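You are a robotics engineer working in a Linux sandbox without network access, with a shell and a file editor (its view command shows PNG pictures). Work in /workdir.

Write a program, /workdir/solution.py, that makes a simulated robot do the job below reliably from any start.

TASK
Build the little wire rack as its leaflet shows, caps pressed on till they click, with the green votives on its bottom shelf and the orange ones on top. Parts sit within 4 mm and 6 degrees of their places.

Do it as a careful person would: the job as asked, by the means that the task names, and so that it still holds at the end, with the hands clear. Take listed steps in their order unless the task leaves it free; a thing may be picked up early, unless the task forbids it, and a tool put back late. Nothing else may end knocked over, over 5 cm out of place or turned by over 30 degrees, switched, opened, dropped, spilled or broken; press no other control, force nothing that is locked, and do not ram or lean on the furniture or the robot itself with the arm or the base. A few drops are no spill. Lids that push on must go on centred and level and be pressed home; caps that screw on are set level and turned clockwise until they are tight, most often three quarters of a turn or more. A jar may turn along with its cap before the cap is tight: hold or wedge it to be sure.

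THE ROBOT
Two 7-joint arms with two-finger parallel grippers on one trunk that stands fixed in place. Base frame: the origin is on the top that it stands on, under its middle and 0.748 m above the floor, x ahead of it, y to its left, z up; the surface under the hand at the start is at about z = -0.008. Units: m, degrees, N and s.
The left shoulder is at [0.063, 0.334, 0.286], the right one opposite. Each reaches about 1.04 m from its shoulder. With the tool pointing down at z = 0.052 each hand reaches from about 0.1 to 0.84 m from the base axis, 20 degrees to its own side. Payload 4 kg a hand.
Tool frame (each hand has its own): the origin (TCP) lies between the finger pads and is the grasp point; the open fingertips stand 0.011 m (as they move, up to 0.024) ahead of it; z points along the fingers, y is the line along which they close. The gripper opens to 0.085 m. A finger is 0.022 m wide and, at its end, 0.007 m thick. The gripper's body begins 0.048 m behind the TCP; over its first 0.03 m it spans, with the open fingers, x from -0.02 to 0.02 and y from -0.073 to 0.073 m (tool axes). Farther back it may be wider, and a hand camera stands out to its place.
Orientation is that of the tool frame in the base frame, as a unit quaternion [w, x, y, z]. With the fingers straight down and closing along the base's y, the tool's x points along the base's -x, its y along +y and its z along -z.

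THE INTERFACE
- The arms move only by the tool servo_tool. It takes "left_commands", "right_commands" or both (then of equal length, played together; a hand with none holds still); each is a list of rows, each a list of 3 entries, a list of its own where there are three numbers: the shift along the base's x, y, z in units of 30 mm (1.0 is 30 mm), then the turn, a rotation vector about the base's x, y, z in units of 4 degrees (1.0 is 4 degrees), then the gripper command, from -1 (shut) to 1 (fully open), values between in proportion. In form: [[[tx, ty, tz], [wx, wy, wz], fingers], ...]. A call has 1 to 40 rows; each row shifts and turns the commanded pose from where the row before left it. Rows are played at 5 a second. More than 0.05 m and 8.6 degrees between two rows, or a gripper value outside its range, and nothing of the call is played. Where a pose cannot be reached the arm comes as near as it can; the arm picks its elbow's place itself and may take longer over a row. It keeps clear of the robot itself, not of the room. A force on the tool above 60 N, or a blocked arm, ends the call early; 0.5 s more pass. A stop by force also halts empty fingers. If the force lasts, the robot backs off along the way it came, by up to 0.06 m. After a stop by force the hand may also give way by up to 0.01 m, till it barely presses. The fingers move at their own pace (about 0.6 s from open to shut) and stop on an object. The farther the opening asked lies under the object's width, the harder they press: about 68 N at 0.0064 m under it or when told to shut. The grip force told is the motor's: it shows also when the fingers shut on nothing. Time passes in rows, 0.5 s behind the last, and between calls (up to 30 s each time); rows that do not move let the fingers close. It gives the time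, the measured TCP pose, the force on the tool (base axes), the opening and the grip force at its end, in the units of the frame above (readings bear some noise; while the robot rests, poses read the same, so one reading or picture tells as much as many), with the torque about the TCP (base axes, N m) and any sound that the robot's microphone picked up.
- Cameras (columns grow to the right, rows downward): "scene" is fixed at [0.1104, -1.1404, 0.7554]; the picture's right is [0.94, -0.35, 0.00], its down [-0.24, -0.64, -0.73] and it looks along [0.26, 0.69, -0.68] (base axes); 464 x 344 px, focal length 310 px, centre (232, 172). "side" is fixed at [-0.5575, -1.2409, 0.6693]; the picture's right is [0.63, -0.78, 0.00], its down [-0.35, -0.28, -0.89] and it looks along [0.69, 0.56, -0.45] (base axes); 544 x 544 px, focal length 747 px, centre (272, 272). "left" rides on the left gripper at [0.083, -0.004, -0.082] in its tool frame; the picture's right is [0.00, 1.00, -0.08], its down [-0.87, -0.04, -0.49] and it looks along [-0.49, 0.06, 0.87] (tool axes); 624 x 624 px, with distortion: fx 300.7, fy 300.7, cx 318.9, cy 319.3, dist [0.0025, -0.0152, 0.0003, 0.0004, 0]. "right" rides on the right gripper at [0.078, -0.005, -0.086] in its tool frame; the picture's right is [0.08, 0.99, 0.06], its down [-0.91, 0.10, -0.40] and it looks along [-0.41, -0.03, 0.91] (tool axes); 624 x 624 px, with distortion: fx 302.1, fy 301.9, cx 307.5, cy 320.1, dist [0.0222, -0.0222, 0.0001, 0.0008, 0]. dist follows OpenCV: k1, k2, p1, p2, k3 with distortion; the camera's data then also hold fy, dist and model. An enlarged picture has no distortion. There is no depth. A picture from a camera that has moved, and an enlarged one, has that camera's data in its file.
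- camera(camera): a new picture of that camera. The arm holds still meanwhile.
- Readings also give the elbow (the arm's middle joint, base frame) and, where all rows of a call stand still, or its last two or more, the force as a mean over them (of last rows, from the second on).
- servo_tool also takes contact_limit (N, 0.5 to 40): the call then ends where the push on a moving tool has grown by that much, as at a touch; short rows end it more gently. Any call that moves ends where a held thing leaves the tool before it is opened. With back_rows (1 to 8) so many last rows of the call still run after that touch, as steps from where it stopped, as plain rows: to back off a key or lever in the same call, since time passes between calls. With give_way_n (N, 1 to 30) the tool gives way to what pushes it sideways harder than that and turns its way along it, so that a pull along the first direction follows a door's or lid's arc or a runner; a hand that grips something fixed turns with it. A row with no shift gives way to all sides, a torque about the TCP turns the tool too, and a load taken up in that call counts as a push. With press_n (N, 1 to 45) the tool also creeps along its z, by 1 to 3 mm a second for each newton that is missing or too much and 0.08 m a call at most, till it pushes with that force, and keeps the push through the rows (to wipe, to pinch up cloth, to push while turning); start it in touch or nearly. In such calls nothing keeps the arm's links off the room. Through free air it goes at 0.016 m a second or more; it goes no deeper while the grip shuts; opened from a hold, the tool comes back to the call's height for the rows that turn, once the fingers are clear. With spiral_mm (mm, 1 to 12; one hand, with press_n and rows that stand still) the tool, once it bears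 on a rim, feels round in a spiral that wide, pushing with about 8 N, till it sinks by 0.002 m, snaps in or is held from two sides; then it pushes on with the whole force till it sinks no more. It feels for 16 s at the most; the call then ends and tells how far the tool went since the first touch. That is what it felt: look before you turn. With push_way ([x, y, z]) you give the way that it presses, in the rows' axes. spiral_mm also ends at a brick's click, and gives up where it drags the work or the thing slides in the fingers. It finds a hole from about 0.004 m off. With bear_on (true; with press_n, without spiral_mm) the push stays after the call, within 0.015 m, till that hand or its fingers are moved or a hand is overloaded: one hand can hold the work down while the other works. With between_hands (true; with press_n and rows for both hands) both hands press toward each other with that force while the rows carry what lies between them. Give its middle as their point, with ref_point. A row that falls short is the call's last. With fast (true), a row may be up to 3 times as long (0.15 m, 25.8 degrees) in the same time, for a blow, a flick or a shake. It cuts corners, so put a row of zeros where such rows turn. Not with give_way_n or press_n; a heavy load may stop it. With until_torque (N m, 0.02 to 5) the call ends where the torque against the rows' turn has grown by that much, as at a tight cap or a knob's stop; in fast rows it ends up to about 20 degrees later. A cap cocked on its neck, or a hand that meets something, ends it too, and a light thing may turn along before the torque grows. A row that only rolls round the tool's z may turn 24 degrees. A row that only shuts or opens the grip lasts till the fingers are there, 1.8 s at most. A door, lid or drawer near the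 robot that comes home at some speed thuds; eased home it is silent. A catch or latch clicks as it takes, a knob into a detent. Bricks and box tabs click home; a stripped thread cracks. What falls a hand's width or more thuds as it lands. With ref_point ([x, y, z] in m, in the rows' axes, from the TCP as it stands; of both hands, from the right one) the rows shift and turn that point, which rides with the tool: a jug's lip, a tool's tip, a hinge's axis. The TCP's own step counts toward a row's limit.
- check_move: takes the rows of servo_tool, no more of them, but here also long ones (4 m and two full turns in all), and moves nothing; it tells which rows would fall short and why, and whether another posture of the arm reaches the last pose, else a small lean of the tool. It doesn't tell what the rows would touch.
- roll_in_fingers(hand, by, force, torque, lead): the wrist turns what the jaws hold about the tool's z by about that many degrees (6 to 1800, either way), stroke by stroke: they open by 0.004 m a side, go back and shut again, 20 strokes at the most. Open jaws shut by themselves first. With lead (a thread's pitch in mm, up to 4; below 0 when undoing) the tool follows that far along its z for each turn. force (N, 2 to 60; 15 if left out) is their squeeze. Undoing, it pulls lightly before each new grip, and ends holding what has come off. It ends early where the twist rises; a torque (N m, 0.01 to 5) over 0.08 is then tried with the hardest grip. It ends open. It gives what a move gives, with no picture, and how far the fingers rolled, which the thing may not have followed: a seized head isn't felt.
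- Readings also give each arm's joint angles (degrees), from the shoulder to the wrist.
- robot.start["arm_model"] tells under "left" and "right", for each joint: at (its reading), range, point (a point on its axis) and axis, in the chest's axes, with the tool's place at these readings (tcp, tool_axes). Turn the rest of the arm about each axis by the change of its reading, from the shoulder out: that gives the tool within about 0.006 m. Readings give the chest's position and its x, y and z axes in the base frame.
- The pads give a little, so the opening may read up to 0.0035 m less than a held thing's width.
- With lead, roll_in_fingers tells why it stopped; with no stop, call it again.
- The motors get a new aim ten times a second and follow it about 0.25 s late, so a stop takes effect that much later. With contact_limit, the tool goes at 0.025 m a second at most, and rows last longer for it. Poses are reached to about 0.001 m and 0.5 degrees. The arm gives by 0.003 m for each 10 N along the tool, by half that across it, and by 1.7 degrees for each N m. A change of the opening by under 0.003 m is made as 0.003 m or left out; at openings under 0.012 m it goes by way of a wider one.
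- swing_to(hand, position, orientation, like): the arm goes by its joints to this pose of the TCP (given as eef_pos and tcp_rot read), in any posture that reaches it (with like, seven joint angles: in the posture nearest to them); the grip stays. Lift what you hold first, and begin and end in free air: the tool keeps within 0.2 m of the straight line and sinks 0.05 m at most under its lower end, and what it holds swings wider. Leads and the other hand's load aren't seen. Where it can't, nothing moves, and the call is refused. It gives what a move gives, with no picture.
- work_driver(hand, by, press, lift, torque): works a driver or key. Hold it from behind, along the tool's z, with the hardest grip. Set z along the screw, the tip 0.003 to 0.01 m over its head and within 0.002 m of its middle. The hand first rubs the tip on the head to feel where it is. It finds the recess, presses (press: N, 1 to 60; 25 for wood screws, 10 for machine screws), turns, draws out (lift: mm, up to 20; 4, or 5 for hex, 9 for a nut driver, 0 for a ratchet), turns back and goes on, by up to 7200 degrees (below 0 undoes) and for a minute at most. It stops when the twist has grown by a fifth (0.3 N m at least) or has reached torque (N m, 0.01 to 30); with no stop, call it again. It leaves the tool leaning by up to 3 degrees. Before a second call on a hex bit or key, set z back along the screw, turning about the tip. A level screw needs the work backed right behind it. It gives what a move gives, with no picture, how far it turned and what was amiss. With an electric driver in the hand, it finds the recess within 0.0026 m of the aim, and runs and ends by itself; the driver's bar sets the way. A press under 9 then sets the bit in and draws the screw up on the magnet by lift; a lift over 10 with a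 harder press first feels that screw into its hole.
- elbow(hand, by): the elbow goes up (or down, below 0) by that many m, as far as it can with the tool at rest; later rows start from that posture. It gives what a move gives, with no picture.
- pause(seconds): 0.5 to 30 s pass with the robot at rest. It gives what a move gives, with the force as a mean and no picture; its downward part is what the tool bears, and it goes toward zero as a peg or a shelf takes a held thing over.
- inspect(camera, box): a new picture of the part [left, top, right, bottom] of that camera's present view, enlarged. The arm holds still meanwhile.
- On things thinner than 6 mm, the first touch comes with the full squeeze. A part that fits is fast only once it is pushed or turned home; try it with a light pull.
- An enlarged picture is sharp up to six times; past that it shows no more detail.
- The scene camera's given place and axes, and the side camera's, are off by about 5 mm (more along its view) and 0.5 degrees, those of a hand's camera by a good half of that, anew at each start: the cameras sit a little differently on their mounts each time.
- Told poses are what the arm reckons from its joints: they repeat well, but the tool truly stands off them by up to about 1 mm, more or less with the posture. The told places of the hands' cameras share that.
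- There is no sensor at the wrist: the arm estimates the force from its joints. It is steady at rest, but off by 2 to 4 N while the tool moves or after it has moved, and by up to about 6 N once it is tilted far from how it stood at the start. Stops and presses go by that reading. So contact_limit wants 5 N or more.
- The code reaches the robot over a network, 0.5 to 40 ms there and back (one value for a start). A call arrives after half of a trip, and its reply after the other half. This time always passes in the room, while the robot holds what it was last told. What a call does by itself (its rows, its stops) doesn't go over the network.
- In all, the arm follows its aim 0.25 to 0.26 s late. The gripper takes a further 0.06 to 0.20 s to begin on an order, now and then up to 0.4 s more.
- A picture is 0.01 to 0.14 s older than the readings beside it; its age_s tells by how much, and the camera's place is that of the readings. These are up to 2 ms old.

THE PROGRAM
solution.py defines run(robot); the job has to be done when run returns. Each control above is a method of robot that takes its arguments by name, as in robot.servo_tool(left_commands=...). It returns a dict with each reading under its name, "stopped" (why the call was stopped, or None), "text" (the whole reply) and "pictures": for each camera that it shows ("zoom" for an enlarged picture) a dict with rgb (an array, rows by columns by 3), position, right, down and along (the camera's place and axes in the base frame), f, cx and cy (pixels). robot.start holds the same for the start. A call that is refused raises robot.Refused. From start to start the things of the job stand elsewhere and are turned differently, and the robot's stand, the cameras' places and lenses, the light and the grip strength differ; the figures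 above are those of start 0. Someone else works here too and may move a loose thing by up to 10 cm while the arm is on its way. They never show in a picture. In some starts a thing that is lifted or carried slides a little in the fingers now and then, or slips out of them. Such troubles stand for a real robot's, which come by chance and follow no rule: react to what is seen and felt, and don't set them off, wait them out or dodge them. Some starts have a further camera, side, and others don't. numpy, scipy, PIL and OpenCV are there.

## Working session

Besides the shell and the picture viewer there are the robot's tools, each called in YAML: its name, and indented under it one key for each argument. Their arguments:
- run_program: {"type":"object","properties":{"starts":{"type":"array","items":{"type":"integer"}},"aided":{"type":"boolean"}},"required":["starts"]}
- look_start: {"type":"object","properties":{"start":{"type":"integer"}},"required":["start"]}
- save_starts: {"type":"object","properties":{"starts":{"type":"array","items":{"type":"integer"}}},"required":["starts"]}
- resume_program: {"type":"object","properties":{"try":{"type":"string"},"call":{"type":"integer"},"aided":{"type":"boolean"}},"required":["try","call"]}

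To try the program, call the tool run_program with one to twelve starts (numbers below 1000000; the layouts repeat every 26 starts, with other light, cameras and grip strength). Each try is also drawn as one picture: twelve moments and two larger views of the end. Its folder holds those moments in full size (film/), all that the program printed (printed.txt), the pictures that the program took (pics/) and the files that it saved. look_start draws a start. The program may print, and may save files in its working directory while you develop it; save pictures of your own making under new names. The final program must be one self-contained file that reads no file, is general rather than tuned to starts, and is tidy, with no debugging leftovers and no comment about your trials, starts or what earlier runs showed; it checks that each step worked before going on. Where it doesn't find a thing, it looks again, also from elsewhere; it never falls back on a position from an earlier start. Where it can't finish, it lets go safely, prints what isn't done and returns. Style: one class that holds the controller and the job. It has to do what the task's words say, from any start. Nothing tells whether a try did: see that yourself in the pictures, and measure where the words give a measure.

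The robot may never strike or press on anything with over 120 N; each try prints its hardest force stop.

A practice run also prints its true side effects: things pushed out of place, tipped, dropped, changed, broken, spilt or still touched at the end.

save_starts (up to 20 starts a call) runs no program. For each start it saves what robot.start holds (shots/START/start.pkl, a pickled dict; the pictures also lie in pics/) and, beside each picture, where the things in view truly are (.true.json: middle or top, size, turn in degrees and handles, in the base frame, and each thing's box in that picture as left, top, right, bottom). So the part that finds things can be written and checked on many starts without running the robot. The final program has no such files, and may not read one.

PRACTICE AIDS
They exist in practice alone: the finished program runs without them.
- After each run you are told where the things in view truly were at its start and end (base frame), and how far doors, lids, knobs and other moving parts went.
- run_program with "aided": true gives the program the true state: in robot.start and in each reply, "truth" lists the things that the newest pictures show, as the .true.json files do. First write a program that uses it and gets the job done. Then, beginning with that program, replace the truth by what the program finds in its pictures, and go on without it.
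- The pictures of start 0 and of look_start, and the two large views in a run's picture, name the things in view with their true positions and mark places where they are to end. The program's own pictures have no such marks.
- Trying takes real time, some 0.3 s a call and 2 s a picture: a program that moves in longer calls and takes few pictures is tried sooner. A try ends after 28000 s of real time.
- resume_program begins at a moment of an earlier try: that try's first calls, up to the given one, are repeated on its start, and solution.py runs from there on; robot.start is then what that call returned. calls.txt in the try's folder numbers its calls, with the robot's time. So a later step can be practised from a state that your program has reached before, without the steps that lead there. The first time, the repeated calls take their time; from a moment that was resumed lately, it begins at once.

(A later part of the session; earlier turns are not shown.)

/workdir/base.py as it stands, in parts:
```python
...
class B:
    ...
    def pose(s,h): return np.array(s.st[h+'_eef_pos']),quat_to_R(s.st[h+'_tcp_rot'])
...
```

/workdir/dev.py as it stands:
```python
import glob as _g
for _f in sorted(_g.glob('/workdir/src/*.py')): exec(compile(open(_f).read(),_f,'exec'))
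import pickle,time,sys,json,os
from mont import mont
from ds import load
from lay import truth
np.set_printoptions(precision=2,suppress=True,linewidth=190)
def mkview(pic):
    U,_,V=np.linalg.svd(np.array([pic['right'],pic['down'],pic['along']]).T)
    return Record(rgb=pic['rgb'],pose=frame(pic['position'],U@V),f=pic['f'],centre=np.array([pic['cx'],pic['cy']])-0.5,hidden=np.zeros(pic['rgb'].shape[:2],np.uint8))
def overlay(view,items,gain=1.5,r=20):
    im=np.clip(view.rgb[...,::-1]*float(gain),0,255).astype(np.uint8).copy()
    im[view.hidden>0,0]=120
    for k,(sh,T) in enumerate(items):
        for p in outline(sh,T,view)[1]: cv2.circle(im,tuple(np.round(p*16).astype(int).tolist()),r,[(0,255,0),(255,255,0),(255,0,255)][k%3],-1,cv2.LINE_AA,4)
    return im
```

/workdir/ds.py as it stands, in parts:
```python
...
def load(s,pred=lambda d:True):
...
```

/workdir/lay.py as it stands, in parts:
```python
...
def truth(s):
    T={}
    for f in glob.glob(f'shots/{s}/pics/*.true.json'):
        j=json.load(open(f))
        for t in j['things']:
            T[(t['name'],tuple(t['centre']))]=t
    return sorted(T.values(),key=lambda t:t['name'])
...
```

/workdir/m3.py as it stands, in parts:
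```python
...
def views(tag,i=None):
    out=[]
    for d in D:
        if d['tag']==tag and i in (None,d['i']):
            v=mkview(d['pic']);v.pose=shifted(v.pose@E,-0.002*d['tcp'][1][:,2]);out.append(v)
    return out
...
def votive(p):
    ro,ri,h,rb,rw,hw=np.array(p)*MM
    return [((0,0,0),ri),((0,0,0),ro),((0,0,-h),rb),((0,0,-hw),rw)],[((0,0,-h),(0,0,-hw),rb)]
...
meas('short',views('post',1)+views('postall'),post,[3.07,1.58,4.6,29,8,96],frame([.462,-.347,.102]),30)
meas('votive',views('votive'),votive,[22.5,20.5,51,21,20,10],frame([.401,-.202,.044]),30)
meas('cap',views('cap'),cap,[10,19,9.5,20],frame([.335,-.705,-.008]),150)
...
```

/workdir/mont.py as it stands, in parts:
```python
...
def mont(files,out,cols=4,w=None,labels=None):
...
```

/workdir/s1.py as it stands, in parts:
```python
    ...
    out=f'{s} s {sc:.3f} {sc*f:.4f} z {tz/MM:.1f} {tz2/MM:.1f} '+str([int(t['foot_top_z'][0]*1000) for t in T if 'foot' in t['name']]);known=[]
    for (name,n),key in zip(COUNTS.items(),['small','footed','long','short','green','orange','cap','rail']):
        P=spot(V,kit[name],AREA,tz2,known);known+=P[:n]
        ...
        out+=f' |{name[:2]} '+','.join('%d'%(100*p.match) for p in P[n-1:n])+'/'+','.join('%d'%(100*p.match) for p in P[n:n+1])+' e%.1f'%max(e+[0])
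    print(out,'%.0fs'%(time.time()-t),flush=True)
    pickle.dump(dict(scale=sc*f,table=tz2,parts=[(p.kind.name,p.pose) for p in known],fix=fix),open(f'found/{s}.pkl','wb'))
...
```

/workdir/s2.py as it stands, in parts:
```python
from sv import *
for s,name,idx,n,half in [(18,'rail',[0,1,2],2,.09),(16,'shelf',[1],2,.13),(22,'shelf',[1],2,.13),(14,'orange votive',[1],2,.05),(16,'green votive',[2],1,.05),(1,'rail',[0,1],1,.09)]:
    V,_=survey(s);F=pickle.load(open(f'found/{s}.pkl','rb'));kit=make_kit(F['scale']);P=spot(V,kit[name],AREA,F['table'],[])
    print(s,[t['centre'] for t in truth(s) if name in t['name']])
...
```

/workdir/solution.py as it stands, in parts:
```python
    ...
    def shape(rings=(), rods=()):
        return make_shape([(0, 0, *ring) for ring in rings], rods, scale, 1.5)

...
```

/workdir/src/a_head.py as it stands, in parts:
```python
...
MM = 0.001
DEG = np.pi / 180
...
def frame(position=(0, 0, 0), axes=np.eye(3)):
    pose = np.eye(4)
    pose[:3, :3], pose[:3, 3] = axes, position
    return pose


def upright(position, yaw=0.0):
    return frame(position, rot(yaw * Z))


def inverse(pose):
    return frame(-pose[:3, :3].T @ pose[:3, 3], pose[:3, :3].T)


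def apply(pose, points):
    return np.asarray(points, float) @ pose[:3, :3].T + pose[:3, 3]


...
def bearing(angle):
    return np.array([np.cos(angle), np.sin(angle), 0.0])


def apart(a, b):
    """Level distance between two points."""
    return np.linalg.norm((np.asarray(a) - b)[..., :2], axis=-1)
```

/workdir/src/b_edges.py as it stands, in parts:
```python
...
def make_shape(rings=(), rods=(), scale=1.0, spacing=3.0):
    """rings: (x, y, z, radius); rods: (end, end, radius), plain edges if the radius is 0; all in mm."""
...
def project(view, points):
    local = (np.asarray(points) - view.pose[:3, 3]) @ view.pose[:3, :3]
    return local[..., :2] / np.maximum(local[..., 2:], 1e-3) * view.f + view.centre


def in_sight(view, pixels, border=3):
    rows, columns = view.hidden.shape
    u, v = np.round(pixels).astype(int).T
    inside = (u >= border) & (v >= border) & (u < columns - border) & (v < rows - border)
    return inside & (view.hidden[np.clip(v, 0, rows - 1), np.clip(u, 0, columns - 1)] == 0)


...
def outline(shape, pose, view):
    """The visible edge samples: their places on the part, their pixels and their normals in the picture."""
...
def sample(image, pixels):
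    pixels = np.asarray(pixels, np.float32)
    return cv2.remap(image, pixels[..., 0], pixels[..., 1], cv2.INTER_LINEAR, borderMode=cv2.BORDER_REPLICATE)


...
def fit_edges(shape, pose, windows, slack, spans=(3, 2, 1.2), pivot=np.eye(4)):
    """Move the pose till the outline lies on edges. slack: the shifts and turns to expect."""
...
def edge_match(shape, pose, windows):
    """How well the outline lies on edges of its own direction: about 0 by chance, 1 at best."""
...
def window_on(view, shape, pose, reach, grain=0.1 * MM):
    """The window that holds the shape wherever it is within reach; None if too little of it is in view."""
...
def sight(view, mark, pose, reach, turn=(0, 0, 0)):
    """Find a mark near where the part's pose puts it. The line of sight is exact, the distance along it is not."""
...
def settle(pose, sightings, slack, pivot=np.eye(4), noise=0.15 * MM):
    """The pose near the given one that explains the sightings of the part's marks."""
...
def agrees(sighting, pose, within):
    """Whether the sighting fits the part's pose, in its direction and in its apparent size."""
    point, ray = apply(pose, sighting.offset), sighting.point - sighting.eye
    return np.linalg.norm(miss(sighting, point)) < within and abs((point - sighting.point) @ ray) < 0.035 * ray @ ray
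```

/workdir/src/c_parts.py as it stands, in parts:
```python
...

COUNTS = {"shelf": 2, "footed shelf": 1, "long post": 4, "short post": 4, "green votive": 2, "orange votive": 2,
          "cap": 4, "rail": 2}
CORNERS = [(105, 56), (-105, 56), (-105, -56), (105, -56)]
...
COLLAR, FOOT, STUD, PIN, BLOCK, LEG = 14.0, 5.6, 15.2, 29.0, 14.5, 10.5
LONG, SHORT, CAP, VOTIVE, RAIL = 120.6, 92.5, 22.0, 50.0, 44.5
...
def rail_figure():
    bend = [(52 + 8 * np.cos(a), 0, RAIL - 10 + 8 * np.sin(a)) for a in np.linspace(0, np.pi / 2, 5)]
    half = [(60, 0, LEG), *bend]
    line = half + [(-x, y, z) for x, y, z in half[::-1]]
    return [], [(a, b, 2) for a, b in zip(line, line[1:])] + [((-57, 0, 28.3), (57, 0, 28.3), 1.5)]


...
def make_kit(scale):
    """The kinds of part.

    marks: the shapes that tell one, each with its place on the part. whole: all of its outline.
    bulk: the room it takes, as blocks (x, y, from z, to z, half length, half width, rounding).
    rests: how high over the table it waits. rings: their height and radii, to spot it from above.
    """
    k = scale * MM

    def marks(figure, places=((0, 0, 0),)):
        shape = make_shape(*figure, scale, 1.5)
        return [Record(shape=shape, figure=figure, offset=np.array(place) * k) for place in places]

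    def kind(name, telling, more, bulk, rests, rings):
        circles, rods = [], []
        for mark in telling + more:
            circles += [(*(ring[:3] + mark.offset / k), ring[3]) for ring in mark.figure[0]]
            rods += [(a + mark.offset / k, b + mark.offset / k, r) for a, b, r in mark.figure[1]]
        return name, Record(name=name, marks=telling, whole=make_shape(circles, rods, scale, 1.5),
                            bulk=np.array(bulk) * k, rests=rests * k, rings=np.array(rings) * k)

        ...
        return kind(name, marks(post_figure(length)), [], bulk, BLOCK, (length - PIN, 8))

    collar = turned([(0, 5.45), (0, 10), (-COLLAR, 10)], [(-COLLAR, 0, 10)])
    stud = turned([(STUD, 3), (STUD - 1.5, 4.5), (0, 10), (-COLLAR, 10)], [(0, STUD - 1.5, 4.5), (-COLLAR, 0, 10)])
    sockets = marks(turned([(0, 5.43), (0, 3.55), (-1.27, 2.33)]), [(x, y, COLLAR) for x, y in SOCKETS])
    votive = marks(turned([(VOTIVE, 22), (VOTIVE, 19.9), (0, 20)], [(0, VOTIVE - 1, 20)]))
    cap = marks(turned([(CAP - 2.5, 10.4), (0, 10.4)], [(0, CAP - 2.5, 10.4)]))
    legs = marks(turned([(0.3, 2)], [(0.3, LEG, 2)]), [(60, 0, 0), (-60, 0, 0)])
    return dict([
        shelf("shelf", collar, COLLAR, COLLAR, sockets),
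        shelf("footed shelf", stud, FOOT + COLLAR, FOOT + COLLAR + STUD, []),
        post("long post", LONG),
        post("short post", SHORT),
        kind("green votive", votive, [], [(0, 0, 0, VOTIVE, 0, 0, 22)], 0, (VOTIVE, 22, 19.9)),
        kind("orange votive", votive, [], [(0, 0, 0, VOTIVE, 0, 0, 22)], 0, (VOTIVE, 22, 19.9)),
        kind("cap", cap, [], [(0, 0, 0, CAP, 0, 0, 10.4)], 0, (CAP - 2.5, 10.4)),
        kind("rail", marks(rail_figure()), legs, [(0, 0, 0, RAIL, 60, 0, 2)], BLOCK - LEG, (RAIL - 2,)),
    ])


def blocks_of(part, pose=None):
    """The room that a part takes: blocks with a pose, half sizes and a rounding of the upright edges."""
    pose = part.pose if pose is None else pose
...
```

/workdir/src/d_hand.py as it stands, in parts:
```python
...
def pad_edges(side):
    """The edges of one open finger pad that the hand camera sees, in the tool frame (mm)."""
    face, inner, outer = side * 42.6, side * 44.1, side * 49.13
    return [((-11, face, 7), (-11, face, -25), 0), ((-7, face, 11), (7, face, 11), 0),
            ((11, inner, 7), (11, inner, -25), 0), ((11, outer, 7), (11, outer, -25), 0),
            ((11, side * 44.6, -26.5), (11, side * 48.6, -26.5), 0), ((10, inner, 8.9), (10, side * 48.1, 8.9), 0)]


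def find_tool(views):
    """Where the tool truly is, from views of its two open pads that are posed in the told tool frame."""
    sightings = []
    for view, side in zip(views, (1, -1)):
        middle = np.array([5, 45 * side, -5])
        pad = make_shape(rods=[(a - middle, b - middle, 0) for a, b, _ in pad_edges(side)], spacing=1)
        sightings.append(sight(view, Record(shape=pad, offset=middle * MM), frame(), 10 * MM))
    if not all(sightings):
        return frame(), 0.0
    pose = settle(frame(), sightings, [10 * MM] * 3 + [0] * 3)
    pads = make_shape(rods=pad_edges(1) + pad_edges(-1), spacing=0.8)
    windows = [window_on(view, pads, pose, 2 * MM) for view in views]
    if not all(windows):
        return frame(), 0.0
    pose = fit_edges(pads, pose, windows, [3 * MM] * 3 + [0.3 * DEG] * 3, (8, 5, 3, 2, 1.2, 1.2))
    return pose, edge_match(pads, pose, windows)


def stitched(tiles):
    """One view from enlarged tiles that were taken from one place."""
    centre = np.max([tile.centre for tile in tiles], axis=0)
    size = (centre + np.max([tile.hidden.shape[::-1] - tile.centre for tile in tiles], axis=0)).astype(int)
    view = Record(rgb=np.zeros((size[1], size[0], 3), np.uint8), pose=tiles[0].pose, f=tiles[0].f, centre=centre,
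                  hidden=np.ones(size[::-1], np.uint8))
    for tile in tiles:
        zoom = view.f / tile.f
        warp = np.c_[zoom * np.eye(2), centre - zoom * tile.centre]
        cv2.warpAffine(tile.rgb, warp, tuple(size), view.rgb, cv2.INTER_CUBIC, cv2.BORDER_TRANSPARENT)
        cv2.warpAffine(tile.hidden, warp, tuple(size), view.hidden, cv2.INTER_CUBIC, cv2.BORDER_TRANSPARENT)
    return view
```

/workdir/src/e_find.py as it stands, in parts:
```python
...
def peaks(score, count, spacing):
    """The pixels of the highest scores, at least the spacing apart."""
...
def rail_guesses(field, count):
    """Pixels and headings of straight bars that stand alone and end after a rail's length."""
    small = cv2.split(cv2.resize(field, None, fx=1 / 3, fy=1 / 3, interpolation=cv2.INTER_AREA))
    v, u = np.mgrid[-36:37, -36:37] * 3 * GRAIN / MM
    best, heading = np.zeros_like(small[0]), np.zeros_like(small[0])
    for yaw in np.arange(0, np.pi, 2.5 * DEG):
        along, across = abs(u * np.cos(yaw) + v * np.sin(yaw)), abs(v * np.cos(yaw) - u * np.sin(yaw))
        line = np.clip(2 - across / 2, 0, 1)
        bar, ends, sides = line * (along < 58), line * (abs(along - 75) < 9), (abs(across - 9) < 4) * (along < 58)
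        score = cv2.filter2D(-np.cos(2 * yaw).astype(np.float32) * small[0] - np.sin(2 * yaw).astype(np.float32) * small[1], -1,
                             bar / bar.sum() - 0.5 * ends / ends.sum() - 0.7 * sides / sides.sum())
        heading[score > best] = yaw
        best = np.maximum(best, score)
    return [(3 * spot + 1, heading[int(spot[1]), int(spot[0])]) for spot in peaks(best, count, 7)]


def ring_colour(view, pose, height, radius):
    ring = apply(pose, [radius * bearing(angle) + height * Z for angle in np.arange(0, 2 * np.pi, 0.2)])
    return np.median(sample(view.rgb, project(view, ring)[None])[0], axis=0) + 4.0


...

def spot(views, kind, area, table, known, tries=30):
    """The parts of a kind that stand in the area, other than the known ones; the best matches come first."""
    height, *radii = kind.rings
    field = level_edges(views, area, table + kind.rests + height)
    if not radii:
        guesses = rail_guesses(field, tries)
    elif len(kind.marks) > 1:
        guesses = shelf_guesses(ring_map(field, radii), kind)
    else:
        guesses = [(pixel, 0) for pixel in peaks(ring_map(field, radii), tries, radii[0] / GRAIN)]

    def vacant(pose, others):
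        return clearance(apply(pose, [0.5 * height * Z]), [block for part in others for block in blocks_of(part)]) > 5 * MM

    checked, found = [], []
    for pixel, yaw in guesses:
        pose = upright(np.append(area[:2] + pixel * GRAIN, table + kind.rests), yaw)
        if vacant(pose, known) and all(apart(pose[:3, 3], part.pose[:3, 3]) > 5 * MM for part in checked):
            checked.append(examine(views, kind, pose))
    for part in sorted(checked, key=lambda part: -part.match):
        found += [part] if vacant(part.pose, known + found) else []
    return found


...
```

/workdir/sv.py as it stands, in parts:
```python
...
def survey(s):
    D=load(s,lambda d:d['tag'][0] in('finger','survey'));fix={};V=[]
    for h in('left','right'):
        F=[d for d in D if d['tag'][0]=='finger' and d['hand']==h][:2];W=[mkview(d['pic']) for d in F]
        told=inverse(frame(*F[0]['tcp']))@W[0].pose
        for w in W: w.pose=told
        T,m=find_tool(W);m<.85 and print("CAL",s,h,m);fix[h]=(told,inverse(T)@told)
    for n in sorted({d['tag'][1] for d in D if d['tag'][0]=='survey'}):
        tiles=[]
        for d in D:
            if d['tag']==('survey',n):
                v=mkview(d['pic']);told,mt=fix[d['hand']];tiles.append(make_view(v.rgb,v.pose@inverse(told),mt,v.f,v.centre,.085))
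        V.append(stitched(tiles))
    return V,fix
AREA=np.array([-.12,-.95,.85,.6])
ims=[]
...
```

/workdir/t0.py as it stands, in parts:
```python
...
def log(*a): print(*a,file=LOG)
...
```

View /workdir/v/a.png

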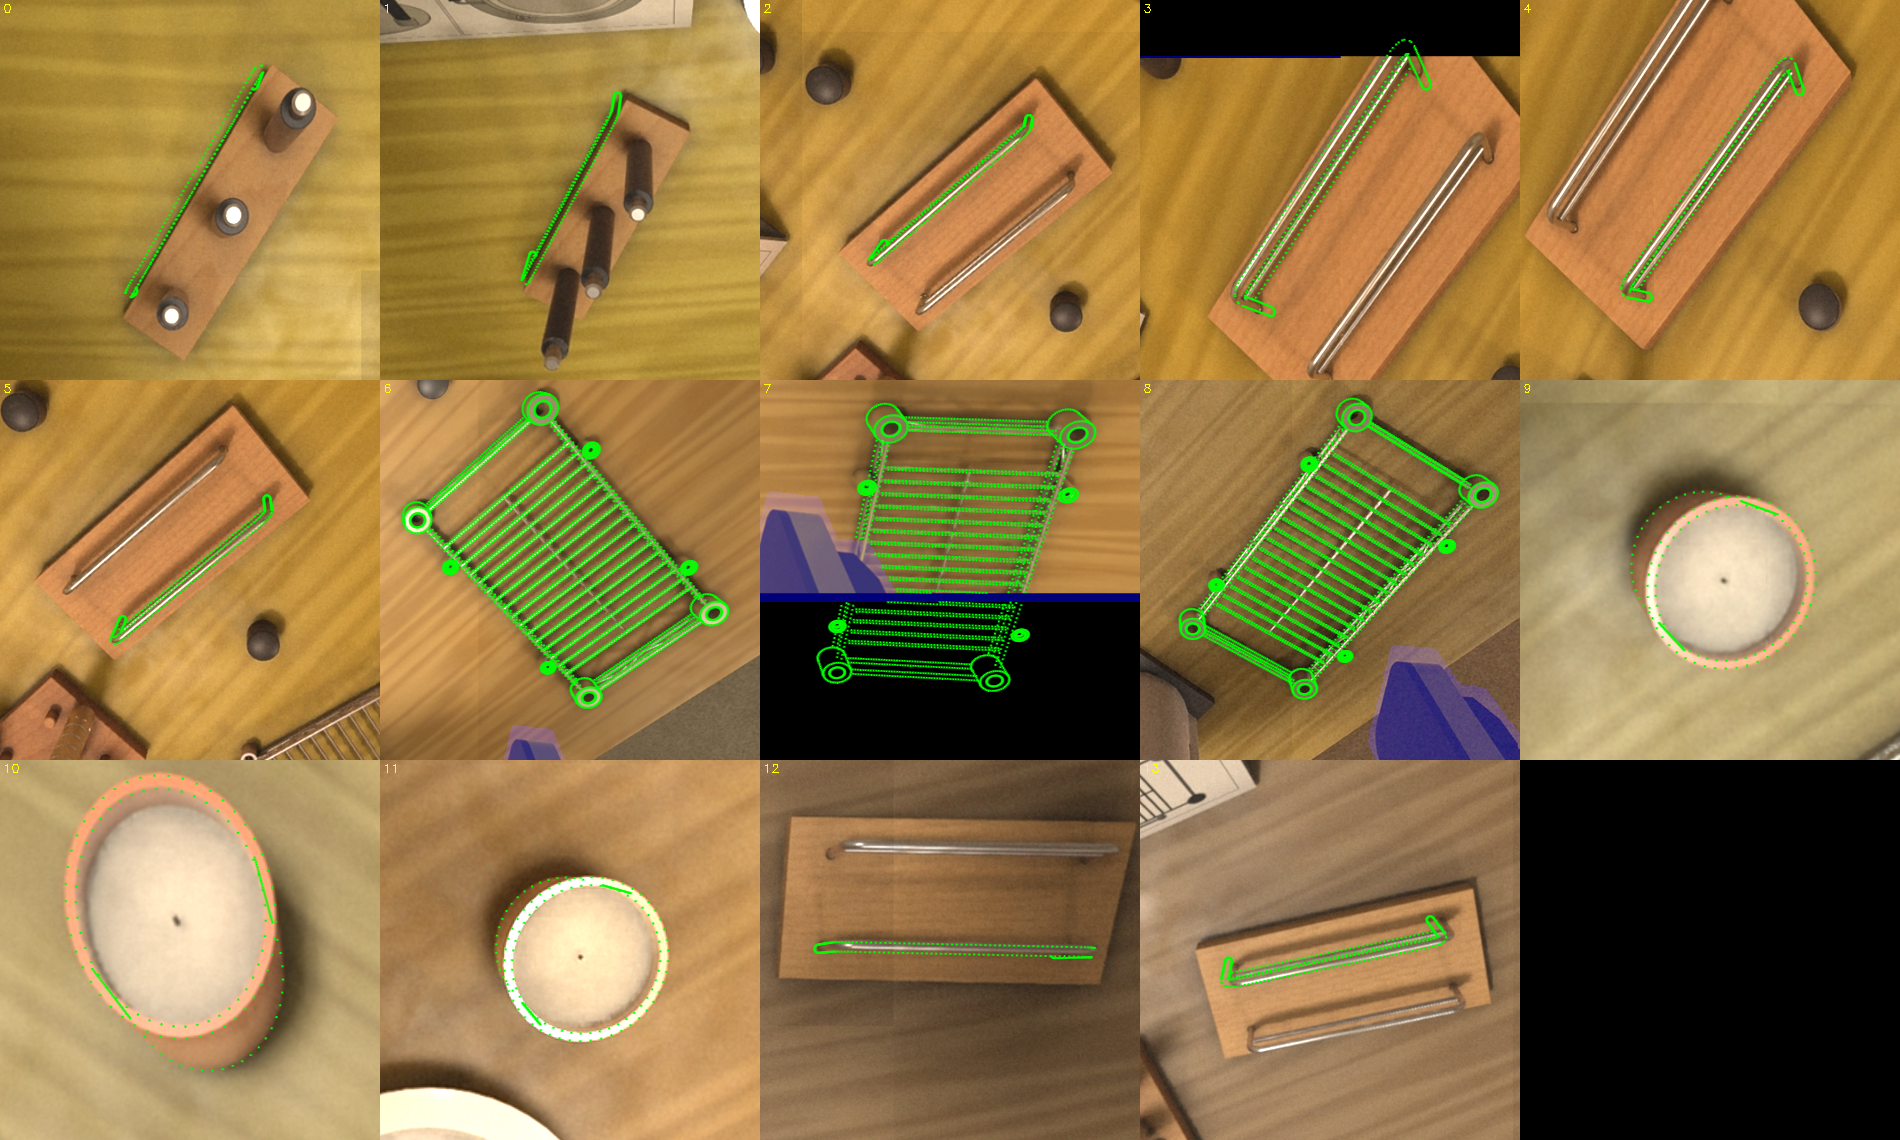

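```bash
cd /workdir && cat > s3.py <<'E'
from sv import *
# holder size, votive tints, cap darkness
R=[];G={'green votive':[],'orange votive':[]};CD=[]
for s in (0,1,13,14,15,16,17,19,20,21,23,24,25):
    V,_=survey(s);F=pickle.load(open(f'found/{s}.pkl','rb'));k=F['scale']*MM
    rails=[t for t in truth(s) if 'rail' in t['name']]
    if len(rails)==2:
        c=np.mean([t['centre'] for t in rails],0);P=upright([*c[:2],F['table']],rails[0]['yaw']*DEG);best=[]
        W=sorted([v for v in V if in_sight(v,project(v,apply(P,[[.08,0,0],[-.08,0,0]]))).all()],key=lambda v:apart(v.pose[:3,3],c))[:4]
        def sh(a,b,z):
            q=[(a,b,z),(-a,b,z),(-a,-b,z),(a,-b,z)];return make_shape(rods=[(q[i],q[i-1],0) for i in range(4)],scale=F['scale'])
        w=[window_on(v,sh(80,40,14),P,5*MM) for v in W]
        for a,b,z in itertools.product((72,74,76,78,80),(32,34,36,38),(14,)):
            S=sh(a,b,z);T=fit_edges(S,P,w,[2*MM,2*MM,0,0,0,DEG],(4,2,1.2));best.append((round(edge_match(S,T,w),2),a,b,z))
        print(s,sorted(best)[-2:],round(apart(rails[0]['centre'],np.array(rails[1]['centre']))/k,1))
    for n,P in F['parts']:
        W=sorted([v for v in V if in_sight(v,project(v,apply(P,[[0,0,0],[0,0,.05]])),30).all()],key=lambda v:apart(v.pose[:3,3],P[:3,3]))[:4]
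        def col(v,r,z,a0,sp):
            a=a0+np.linspace(-sp,sp,21);return np.median(sample(v.rgb,project(v,apply(P,np.c_[r*np.cos(a),r*np.sin(a),z+0*a]*k))[None])[0],0)+4.
        for v in W:
            e=apply(inverse(P),v.pose[:3,3]);a=np.arctan2(e[1],e[0])
            if n in G:
                wax=col(v,6,40,0,3);t=lambda c:np.log(c[0]/wax[0]*wax[1]/c[1])
                G[n].append((t(col(v,21,50,0,3)),t(col(v,21.3,35,a,.5)),t(col(v,19.9,45,a+np.pi,.5))))
            if n=='cap': CD.append(col(v,7.8,20,0,3).sum()/col(v,26,20,0,3).sum())
for n in G: print(n,np.percentile(G[n],[0,2,10,50,90,98,100],axis=0).T)
print(np.percentile(CD,[0,10,50,90,98,100]))
D=load(2,lambda d:d['tag'][0]=='finger')
for h in('left','right'):
    F=[d for d in D if d['hand']==h][:2];W=[mkview(d['pic']) for d in F];told=inverse(frame(*F[0]['tcp']))@W[0].pose
    for w in W: w.pose=told
    T,m=find_tool(W);print(m,T[:3,3]/MM);ims+=[overlay(w,[(make_shape(rods=pad_edges(1)+pad_edges(-1),spacing=1),T)],2) for w in W]
mont(ims,'v/a.png',4,350)
E
python s3.py
```

```text
0 [(0.65, 80, 34, 14), (0.7, 80, 36, 14)] 39.8
1 [(0.62, 80, 34, 14), (0.66, 80, 36, 14)] 39.8
13 [(0.69, 80, 34, 14), (0.71, 80, 36, 14)] 39.8
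14 [(0.66, 80, 36, 14), (0.68, 80, 34, 14)] 40.7
15 [(0.59, 80, 36, 14), (0.64, 80, 34, 14)] 40.6
16 [(0.6, 80, 34, 14), (0.68, 80, 36, 14)] 40.3
17 [(0.5, 80, 36, 14), (0.53, 80, 34, 14)] 39.4
19 [(0.65, 80, 34, 14), (0.68, 80, 36, 14)] 40.5
20 [(0.7, 80, 34, 14), (0.7, 80, 36, 14)] 40.0
21 [(0.58, 80, 34, 14), (0.67, 80, 36, 14)] 39.5
23 [(0.69, 80, 34, 14), (0.72, 80, 36, 14)] 40.2
24 [(0.66, 80, 34, 14), (0.76, 80, 36, 14)] 39.5
25 [(0.59, 80, 34, 14), (0.6, 80, 36, 14)] 39.6
green votive [[-0.36 -0.35 -0.3  -0.23 -0.11 -0.08 -0.04]
 [-0.09 -0.07 -0.01  0.09  0.16  0.19  0.23]
 [-0.14 -0.12 -0.1  -0.05 -0.01  0.03  0.05]]
orange votive [[-0.08  0.02  0.19  0.33  0.4   0.43  0.46]
 [-0.04  0.11  0.2   0.32  0.43  0.47  0.5 ]
 [-0.15 -0.08  0.11  0.21  0.27  0.31  0.33]]
[0.4  0.47 0.54 0.64 0.72 1.43]
0.9298329920201869 [-1.67  1.09 -1.04]
0.42069716802259693 [-2.85 -1.    3.12]
```

View /workdir/v/a.png

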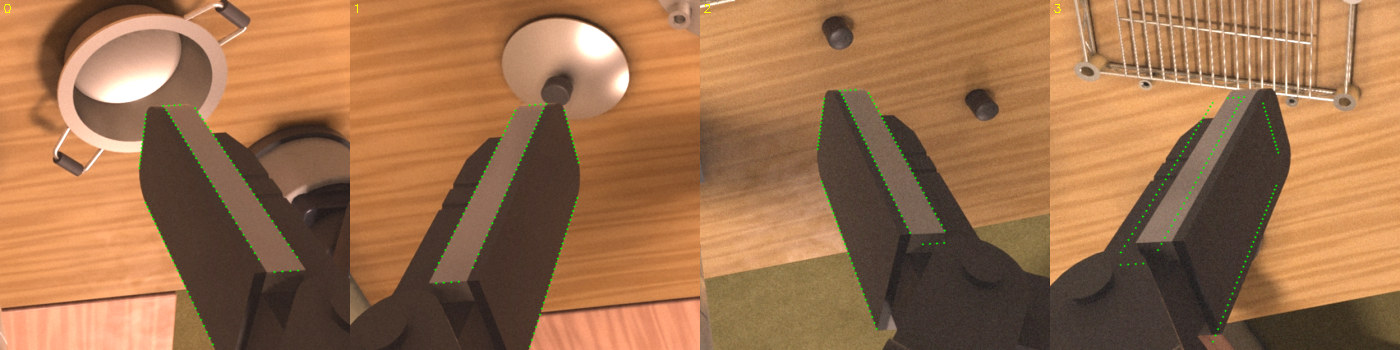

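```bash
cd /workdir && python - <<'E'
s=open('src/d_hand.py').read()
a=s.index("def find_tool");b=s.index("def stitched")
s=s[:a]+'''def find_tool(views):
    """Where the tool truly is, from views of its two open pads that are posed in the told tool frame."""
    pads = make_shape(rods=pad_edges(1) + pad_edges(-1), spacing=0.8)
    for farther in (0, 3, -3, 6, -6, 9, -9):
        pose, sightings = frame(farther * MM * views[0].pose[:3, 2]), []
        for view, side in zip(views, (1, -1)):
            middle = np.array([5, 45 * side, -5])
            pad = make_shape(rods=[(a - middle, b - middle, 0) for a, b, _ in pad_edges(side)], spacing=1)
            sightings.append(sight(view, Record(shape=pad, offset=middle * MM), pose, 10 * MM))
        pose = settle(pose, list(filter(None, sightings)), [10 * MM] * 3 + [0] * 3)
        windows = list(filter(None, (window_on(view, pads, pose, 2 * MM) for view in views)))
        pose = fit_edges(pads, pose, windows, [3 * MM] * 3 + [0.3 * DEG] * 3, (8, 5, 3, 2, 1.2, 1.2))
        if len(windows) == 2 and edge_match(pads, pose, windows) > 0.8:
            return pose
    return None


'''+s[b:]
open('src/d_hand.py','w').write(s)
s=open('src/c_parts.py').read()
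s=s.replace('''"green votive": 2, "orange votive": 2,
          "cap": 4''','"votive": 4, "cap": 4')
s=s.replace('''        kind("orange votive", votive, [], [(0, 0, 0, VOTIVE, 0, 0, 22)], 0, (VOTIVE, 22, 19.9)),\n''','').replace('kind("green votive"','kind("votive"')
s=s.replace("    return dict([\n","    kit = dict([\n").replace('''(RAIL - 2,)),
    ])
''','''(RAIL - 2,)),
    ])
    holder = [(80, 55, LEG), (-80, 55, LEG), (-80, -15, LEG), (80, -15, LEG)]
    kit["rail"].waiting = marks(([], rail_figure()[1] + [(holder[i - 1], holder[i], 0) for i in range(4)]))
    return kit
''')
s=s.replace("Record(name=name, marks=telling, whole","Record(name=name, marks=telling, waiting=telling, whole")
s=s.replace("whole: all of its outline.","waiting: the same, in its holder.\n    whole: all of its outline.")
open('src/c_parts.py','w').write(s)
s=open('src/e_find.py').read()
a=s.index("def ring_colour");b=s.index("def spot")
s=s[:a]+'''def ring_colour(view, pose, height, radius, side=0):
    """The colour along a level ring on the part: all round, or on its near (1) or far (-1) side."""
    eye = apply(inverse(pose), view.pose[:3, 3]) * side
    angles = np.arctan2(eye[1], eye[0]) + np.linspace(-1, 1, 25) * (0.5 if side else 3)
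    ring = apply(pose, [radius * bearing(angle) + height * Z for angle in angles])
    return np.median(sample(view.rgb, project(view, ring)[None])[0], axis=0) + 4.0


def looks_black(view, cap, pose):
    height, radius = cap.rings
    return ring_colour(view, pose, height, 0.75 * radius).sum() < 0.85 * ring_colour(view, pose, height, 2.5 * radius).sum()


def redness(view, votive, pose):
    """How much redder than green a votive's glass is, against its white wax: about 0.9 if orange, -0.2 if green."""
    height, outer, inner = votive.rings
    glass = (ring_colour(view, pose, height, (outer + inner) / 2) * ring_colour(view, pose, 0.7 * height, 0.97 * outer, 1)
             * ring_colour(view, pose, 0.9 * height, inner, -1)) / ring_colour(view, pose, 0.8 * height, 0.3 * inner) ** 3
    return np.log(glass[0] / glass[1])


def examine(views, kind, pose):
    """Check a guess in the views that show it best; gives the part, with how well it matches."""
    sightings, turn = [], 2 * DEG * (kind.name == "rail")
    for mark in kind.waiting:
        middle = apply(pose, mark.offset + mark.shape.at.mean(0))
        showing = [view for view in views if in_sight(view, project(view, [middle]), 15)[0]]
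        showing = sorted(showing, key=lambda view: apart(view.pose[:3, 3], middle))[:4]
        sightings.append([seen for view in showing if (kind.name != "cap" or looks_black(view, kind, pose))
                          and (seen := sight(view, mark, pose, 10 * MM if turn else 3 * MM, (0, 0, turn)))])
    clear = [seen for group in sightings for seen in group if seen.match > 0.3]
    if turn and clear:
        pose = frame(pose[:3, 3], max(clear, key=lambda seen: seen.match).pose[:3, :3])
    if clear:
        pose = settle(pose, clear, [5 * MM, 5 * MM, 0.5 * MM, 0, 0, 2 * DEG], noise=0.5 * MM)
    fill = [0.15] * (min(len(views), 2) if len(sightings) == 1 else 1)
    matches = [sorted([seen.match * agrees(seen, pose, 3 * MM) for seen in group] + fill)[-len(fill):] for group in sightings]
    part = Record(kind=kind, pose=pose, sightings=sightings, match=np.mean(matches))
    if kind.name == "votive":
        part.redness = np.median([redness(view, kind, pose) for view in showing] or 0)
    return part


'''+s[b:]
s=s.replace('''    return [(3 * spot + 1, heading[int(spot[1]), int(spot[0])]) for spot in peaks(best, count, 7)]''','''    return [(3 * spot + 1, heading[int(spot[1]), int(spot[0])] + turn)
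            for spot in peaks(best, count // 2, 7) for turn in (0, np.pi)]''')
s=s.replace("all(apart(pose[:3, 3], part.pose[:3, 3]) > 5 * MM for part in checked):","(not radii or all(apart(pose[:3, 3], part.pose[:3, 3]) > 5 * MM for part in checked)):")
open('src/e_find.py','w').write(s)
s=open('sv.py').read()
s=s.replace('T,m=find_tool(W);m<.85 and print("CAL",s,h,m);','T=find_tool(W);');open('sv.py','w').write(s)
s=open('s1.py').read()
s=s.replace("'green','orange',","'votive',").replace("    print(out,","    print(out,np.sort([p.redness for p in known if p.kind.name=='votive'])[1:3],");open('s1.py','w').write(s)
E
(python s1.py $(seq 0 12) > /tmp/o1 2>&1 &) ; python s1.py $(seq 13 25) > /tmp/o2 2>&1; sleep 20; cat /tmp/o1 /tmp/o2 | sed 's/ s .*\] |sh/ |sh/'
```

```text
0 |sh 76/65 e1.3 |fo 77/46 e0.3 |lo 49/28 e0.8 |sh 47/23 e0.9 |vo 74/48 e0.8 |ca 81/55 e0.0 |ra 81/26 e0.9 [-0.09  0.83] 18s
1 |sh 72/47 e0.5 |fo 64/47 e0.4 |lo 44/23 e1.0 |sh 48/30 e1.0 |vo 69/33 e0.6 |ca 71/27 e0.0 |ra 78/41 e0.9 [-0.16  0.7 ] 17s
2 |sh 75/48 e0.7 |fo 70/32 e0.7 |lo 47/22 e1.1 |sh 50/26 e0.9 |vo 67/45 e0.6 |ca 72/38 e0.0 |ra 54/31 e2.5 [-0.05  0.7 ] 17s
3 |sh 80/50 e1.0 |fo 76/39 e0.4 |lo 57/34 e0.7 |sh 58/36 e0.8 |vo 71/41 e0.9 |ca 85/37 e0.0 |ra 76/36 e1.3 [-0.17  0.7 ] 17s
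4 |sh 74/64 e0.9 |fo 76/47 e0.6 |lo 53/17 e1.0 |sh 59/24 e0.8 |vo 75/45 e0.7 |ca 85/37 e0.0 |ra 80/26 e0.9 [-0.2   0.82] 16s
5 |sh 74/53 e1.4 |fo 66/42 e0.6 |lo 50/20 e1.1 |sh 50/38 e1.0 |vo 74/40 e0.9 |ca 79/38 e0.0 |ra 75/26 e0.8 [-0.1   0.68] 17s
6 |sh 79/59 e0.9 |fo 73/55 e0.1 |lo 59/46 e0.6 |sh 54/24 e0.9 |vo 72/44 e1.3 |ca 78/25 e0.0 |ra 76/25 e1.0 [-0.06  0.75] 17s
7 |sh 72/47 e0.9 |fo 72/45 e0.6 |lo 53/18 e0.7 |sh 50/24 e0.8 |vo 70/33 e0.3 |ca 83/42 e0.0 |ra 76/24 e0.6 [-0.17  0.77] 15s
8 |sh 76/62 e0.6 |fo 76/46 e0.6 |lo 51/25 e0.9 |sh 59/25 e0.6 |vo 77/50 e0.8 |ca 83/33 e0.0 |ra 61/33 e2.0 [-0.22  0.73] 16s
9 |sh 81/50 e1.1 |fo 68/46 e0.4 |lo 48/22 e1.2 |sh 48/26 e0.8 |vo 72/47 e1.3 |ca 86/23 e0.0 |ra 83/44 e0.9 [-0.14  0.55] 17s
10 |sh 79/53 e0.7 |fo 69/39 e0.7 |lo 50/23 e0.7 |sh 56/26 e1.0 |vo 78/41 e0.7 |ca 80/25 e0.0 |ra 81/28 e0.7 [-0.07  0.74] 19s
11 |sh 78/49 e0.7 |fo 76/51 e0.2 |lo 59/22 e0.9 |sh 58/23 e0.5 |vo 74/41 e1.3 |ca 67/44 e0.0 |ra 77/25 e0.9 [-0.19  0.92] 16s
12 |sh 80/54 e1.3 |fo 69/47 e1.0 |lo 56/30 e1.3 |sh 55/30 e1.5 |vo 75/53 e1.7 |ca 84/41 e0.0 |ra 66/30 e3.0 [-0.06  0.78] 17s
13 |sh 75/53 e0.8 |fo 65/28 e0.3 |lo 60/19 e1.0 |sh 58/22 e0.9 |vo 73/33 e0.9 |ca 76/40 e0.0 |ra 74/32 e0.4 [-0.25  0.93] 15s
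14 |sh 74/57 e0.9 |fo 71/45 e0.7 |lo 52/34 e1.4 |sh 50/20 e0.9 |vo 70/47 e1.3 |ca 82/33 e0.0 |ra 75/26 e1.2 [-0.13  0.71] 17s
15 |sh 77/53 e0.3 |fo 68/50 e0.4 |lo 53/23 e0.2 |sh 54/31 e0.9 |vo 70/56 e0.5 |ca 84/33 e0.0 |ra 61/26 e1.0 [-0.06  0.54] 20s
16 |sh 73/59 e2.4 |fo 78/53 e1.2 |lo 51/27 e1.4 |sh 48/28 e1.2 |vo 72/40 e1.1 |ca 77/38 e0.0 |ra 79/28 e2.4 [-0.13  0.51] 16s
17 |sh 74/53 e0.5 |fo 70/27 e0.7 |lo 53/20 e0.9 |sh 54/23 e0.7 |vo 69/35 e0.9 |ca 81/25 e0.0 |ra 74/25 e1.4 [-0.21  0.97] 15s
18 |sh 75/51 e0.6 |fo 66/37 e0.2 |lo 59/29 e1.0 |sh 56/46 e1.0 |vo 71/42 e0.8 |ca 79/52 e0.0 |ra 76/30 e1.3 [-0.12  0.73] 19s
19 |sh 80/52 e0.3 |fo 67/37 e0.6 |lo 53/36 e0.8 |sh 50/26 e0.6 |vo 66/51 e0.7 |ca 81/28 e0.0 |ra 79/32 e0.7 [-0.14  0.8 ] 16s
20 |sh 74/49 e1.3 |fo 67/46 e0.8 |lo 47/23 e0.9 |sh 53/36 e0.8 |vo 70/35 e1.1 |ca 76/34 e0.0 |ra 79/36 e0.7 [-0.15  0.82] 16s
21 |sh 78/67 e0.2 |fo 78/55 e0.7 |lo 57/24 e0.6 |sh 56/31 e0.8 |vo 68/42 e0.5 |ca 84/33 e0.0 |ra 77/27 e0.6 [-0.17  0.79] 17s
22 |sh 74/54 e0.8 |fo 67/41 e0.5 |lo 54/24 e0.7 |sh 52/26 e0.8 |vo 70/44 e0.7 |ca 81/27 e0.0 |ra 75/27 e0.5 [-0.21  0.77] 15s
23 |sh 78/49 e1.0 |fo 72/41 e0.5 |lo 54/27 e0.9 |sh 54/29 e0.7 |vo 79/50 e0.7 |ca 78/42 e0.0 |ra 60/27 e1.0 [-0.1   0.75] 17s
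24 |sh 73/51 e1.2 |fo 66/45 e0.3 |lo 55/19 e0.6 |sh 55/21 e0.9 |vo 75/34 e0.9 |ca 80/15 e0.0 |ra 81/35 e0.9 [-0.04  0.98] 17s
25 |sh 79/50 e0.7 |fo 65/35 e0.6 |lo 53/38 e1.0 |sh 47/26 e0.6 |vo 73/44 e0.7 |ca 81/43 e0.0 |ra 76/26 e0.8 [-0.2   0.48] 16s
```

```bash
cd /workdir && sed -i 's/COUNTS = {"shelf": 2, "footed shelf": 1,/COUNTS = {"footed shelf": 1, "shelf": 2,/' src/c_parts.py
cat > s4.py <<'E'
from sv import *
for s in map(int,sys.argv[2:]):
    F=pickle.load(open(f'found/{s}.pkl','rb'));im=cv2.imread(f'found/{s}.png');im=np.clip(im*(150/np.median(im.max(2))),0,255).astype(np.uint8)
    px=lambda p:tuple(((np.array(p[:2])-AREA[:2])/.002).astype(int).tolist())
    for n,P in F['parts']:
        if n in('cap','votive'): cv2.circle(im,px(P[:3,3]),7 if n=='cap' else 12,(0,0,255) if n=='cap' else (0,255,0),1)
        if n[0]=='f': cv2.circle(im,px(P[:3,3]),4,(255,0,255),-1)
    for y in(.33,-.33): cv2.circle(im,px((.06,y)),24,(255,255,0),1)
    for B in F.get('boards',[]): cv2.polylines(im,[np.array([px(p) for p in B])],True,(255,0,0),2)
    ims.append(im.transpose(1,0,2)[::-1,::-1].copy())
mont(ims,sys.argv[1],3,640,sys.argv[2:])
E
python s4.py v/a.png 1 2 3 5 6 8 9 11 12 13 17 24
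```

```text
(no output)
```

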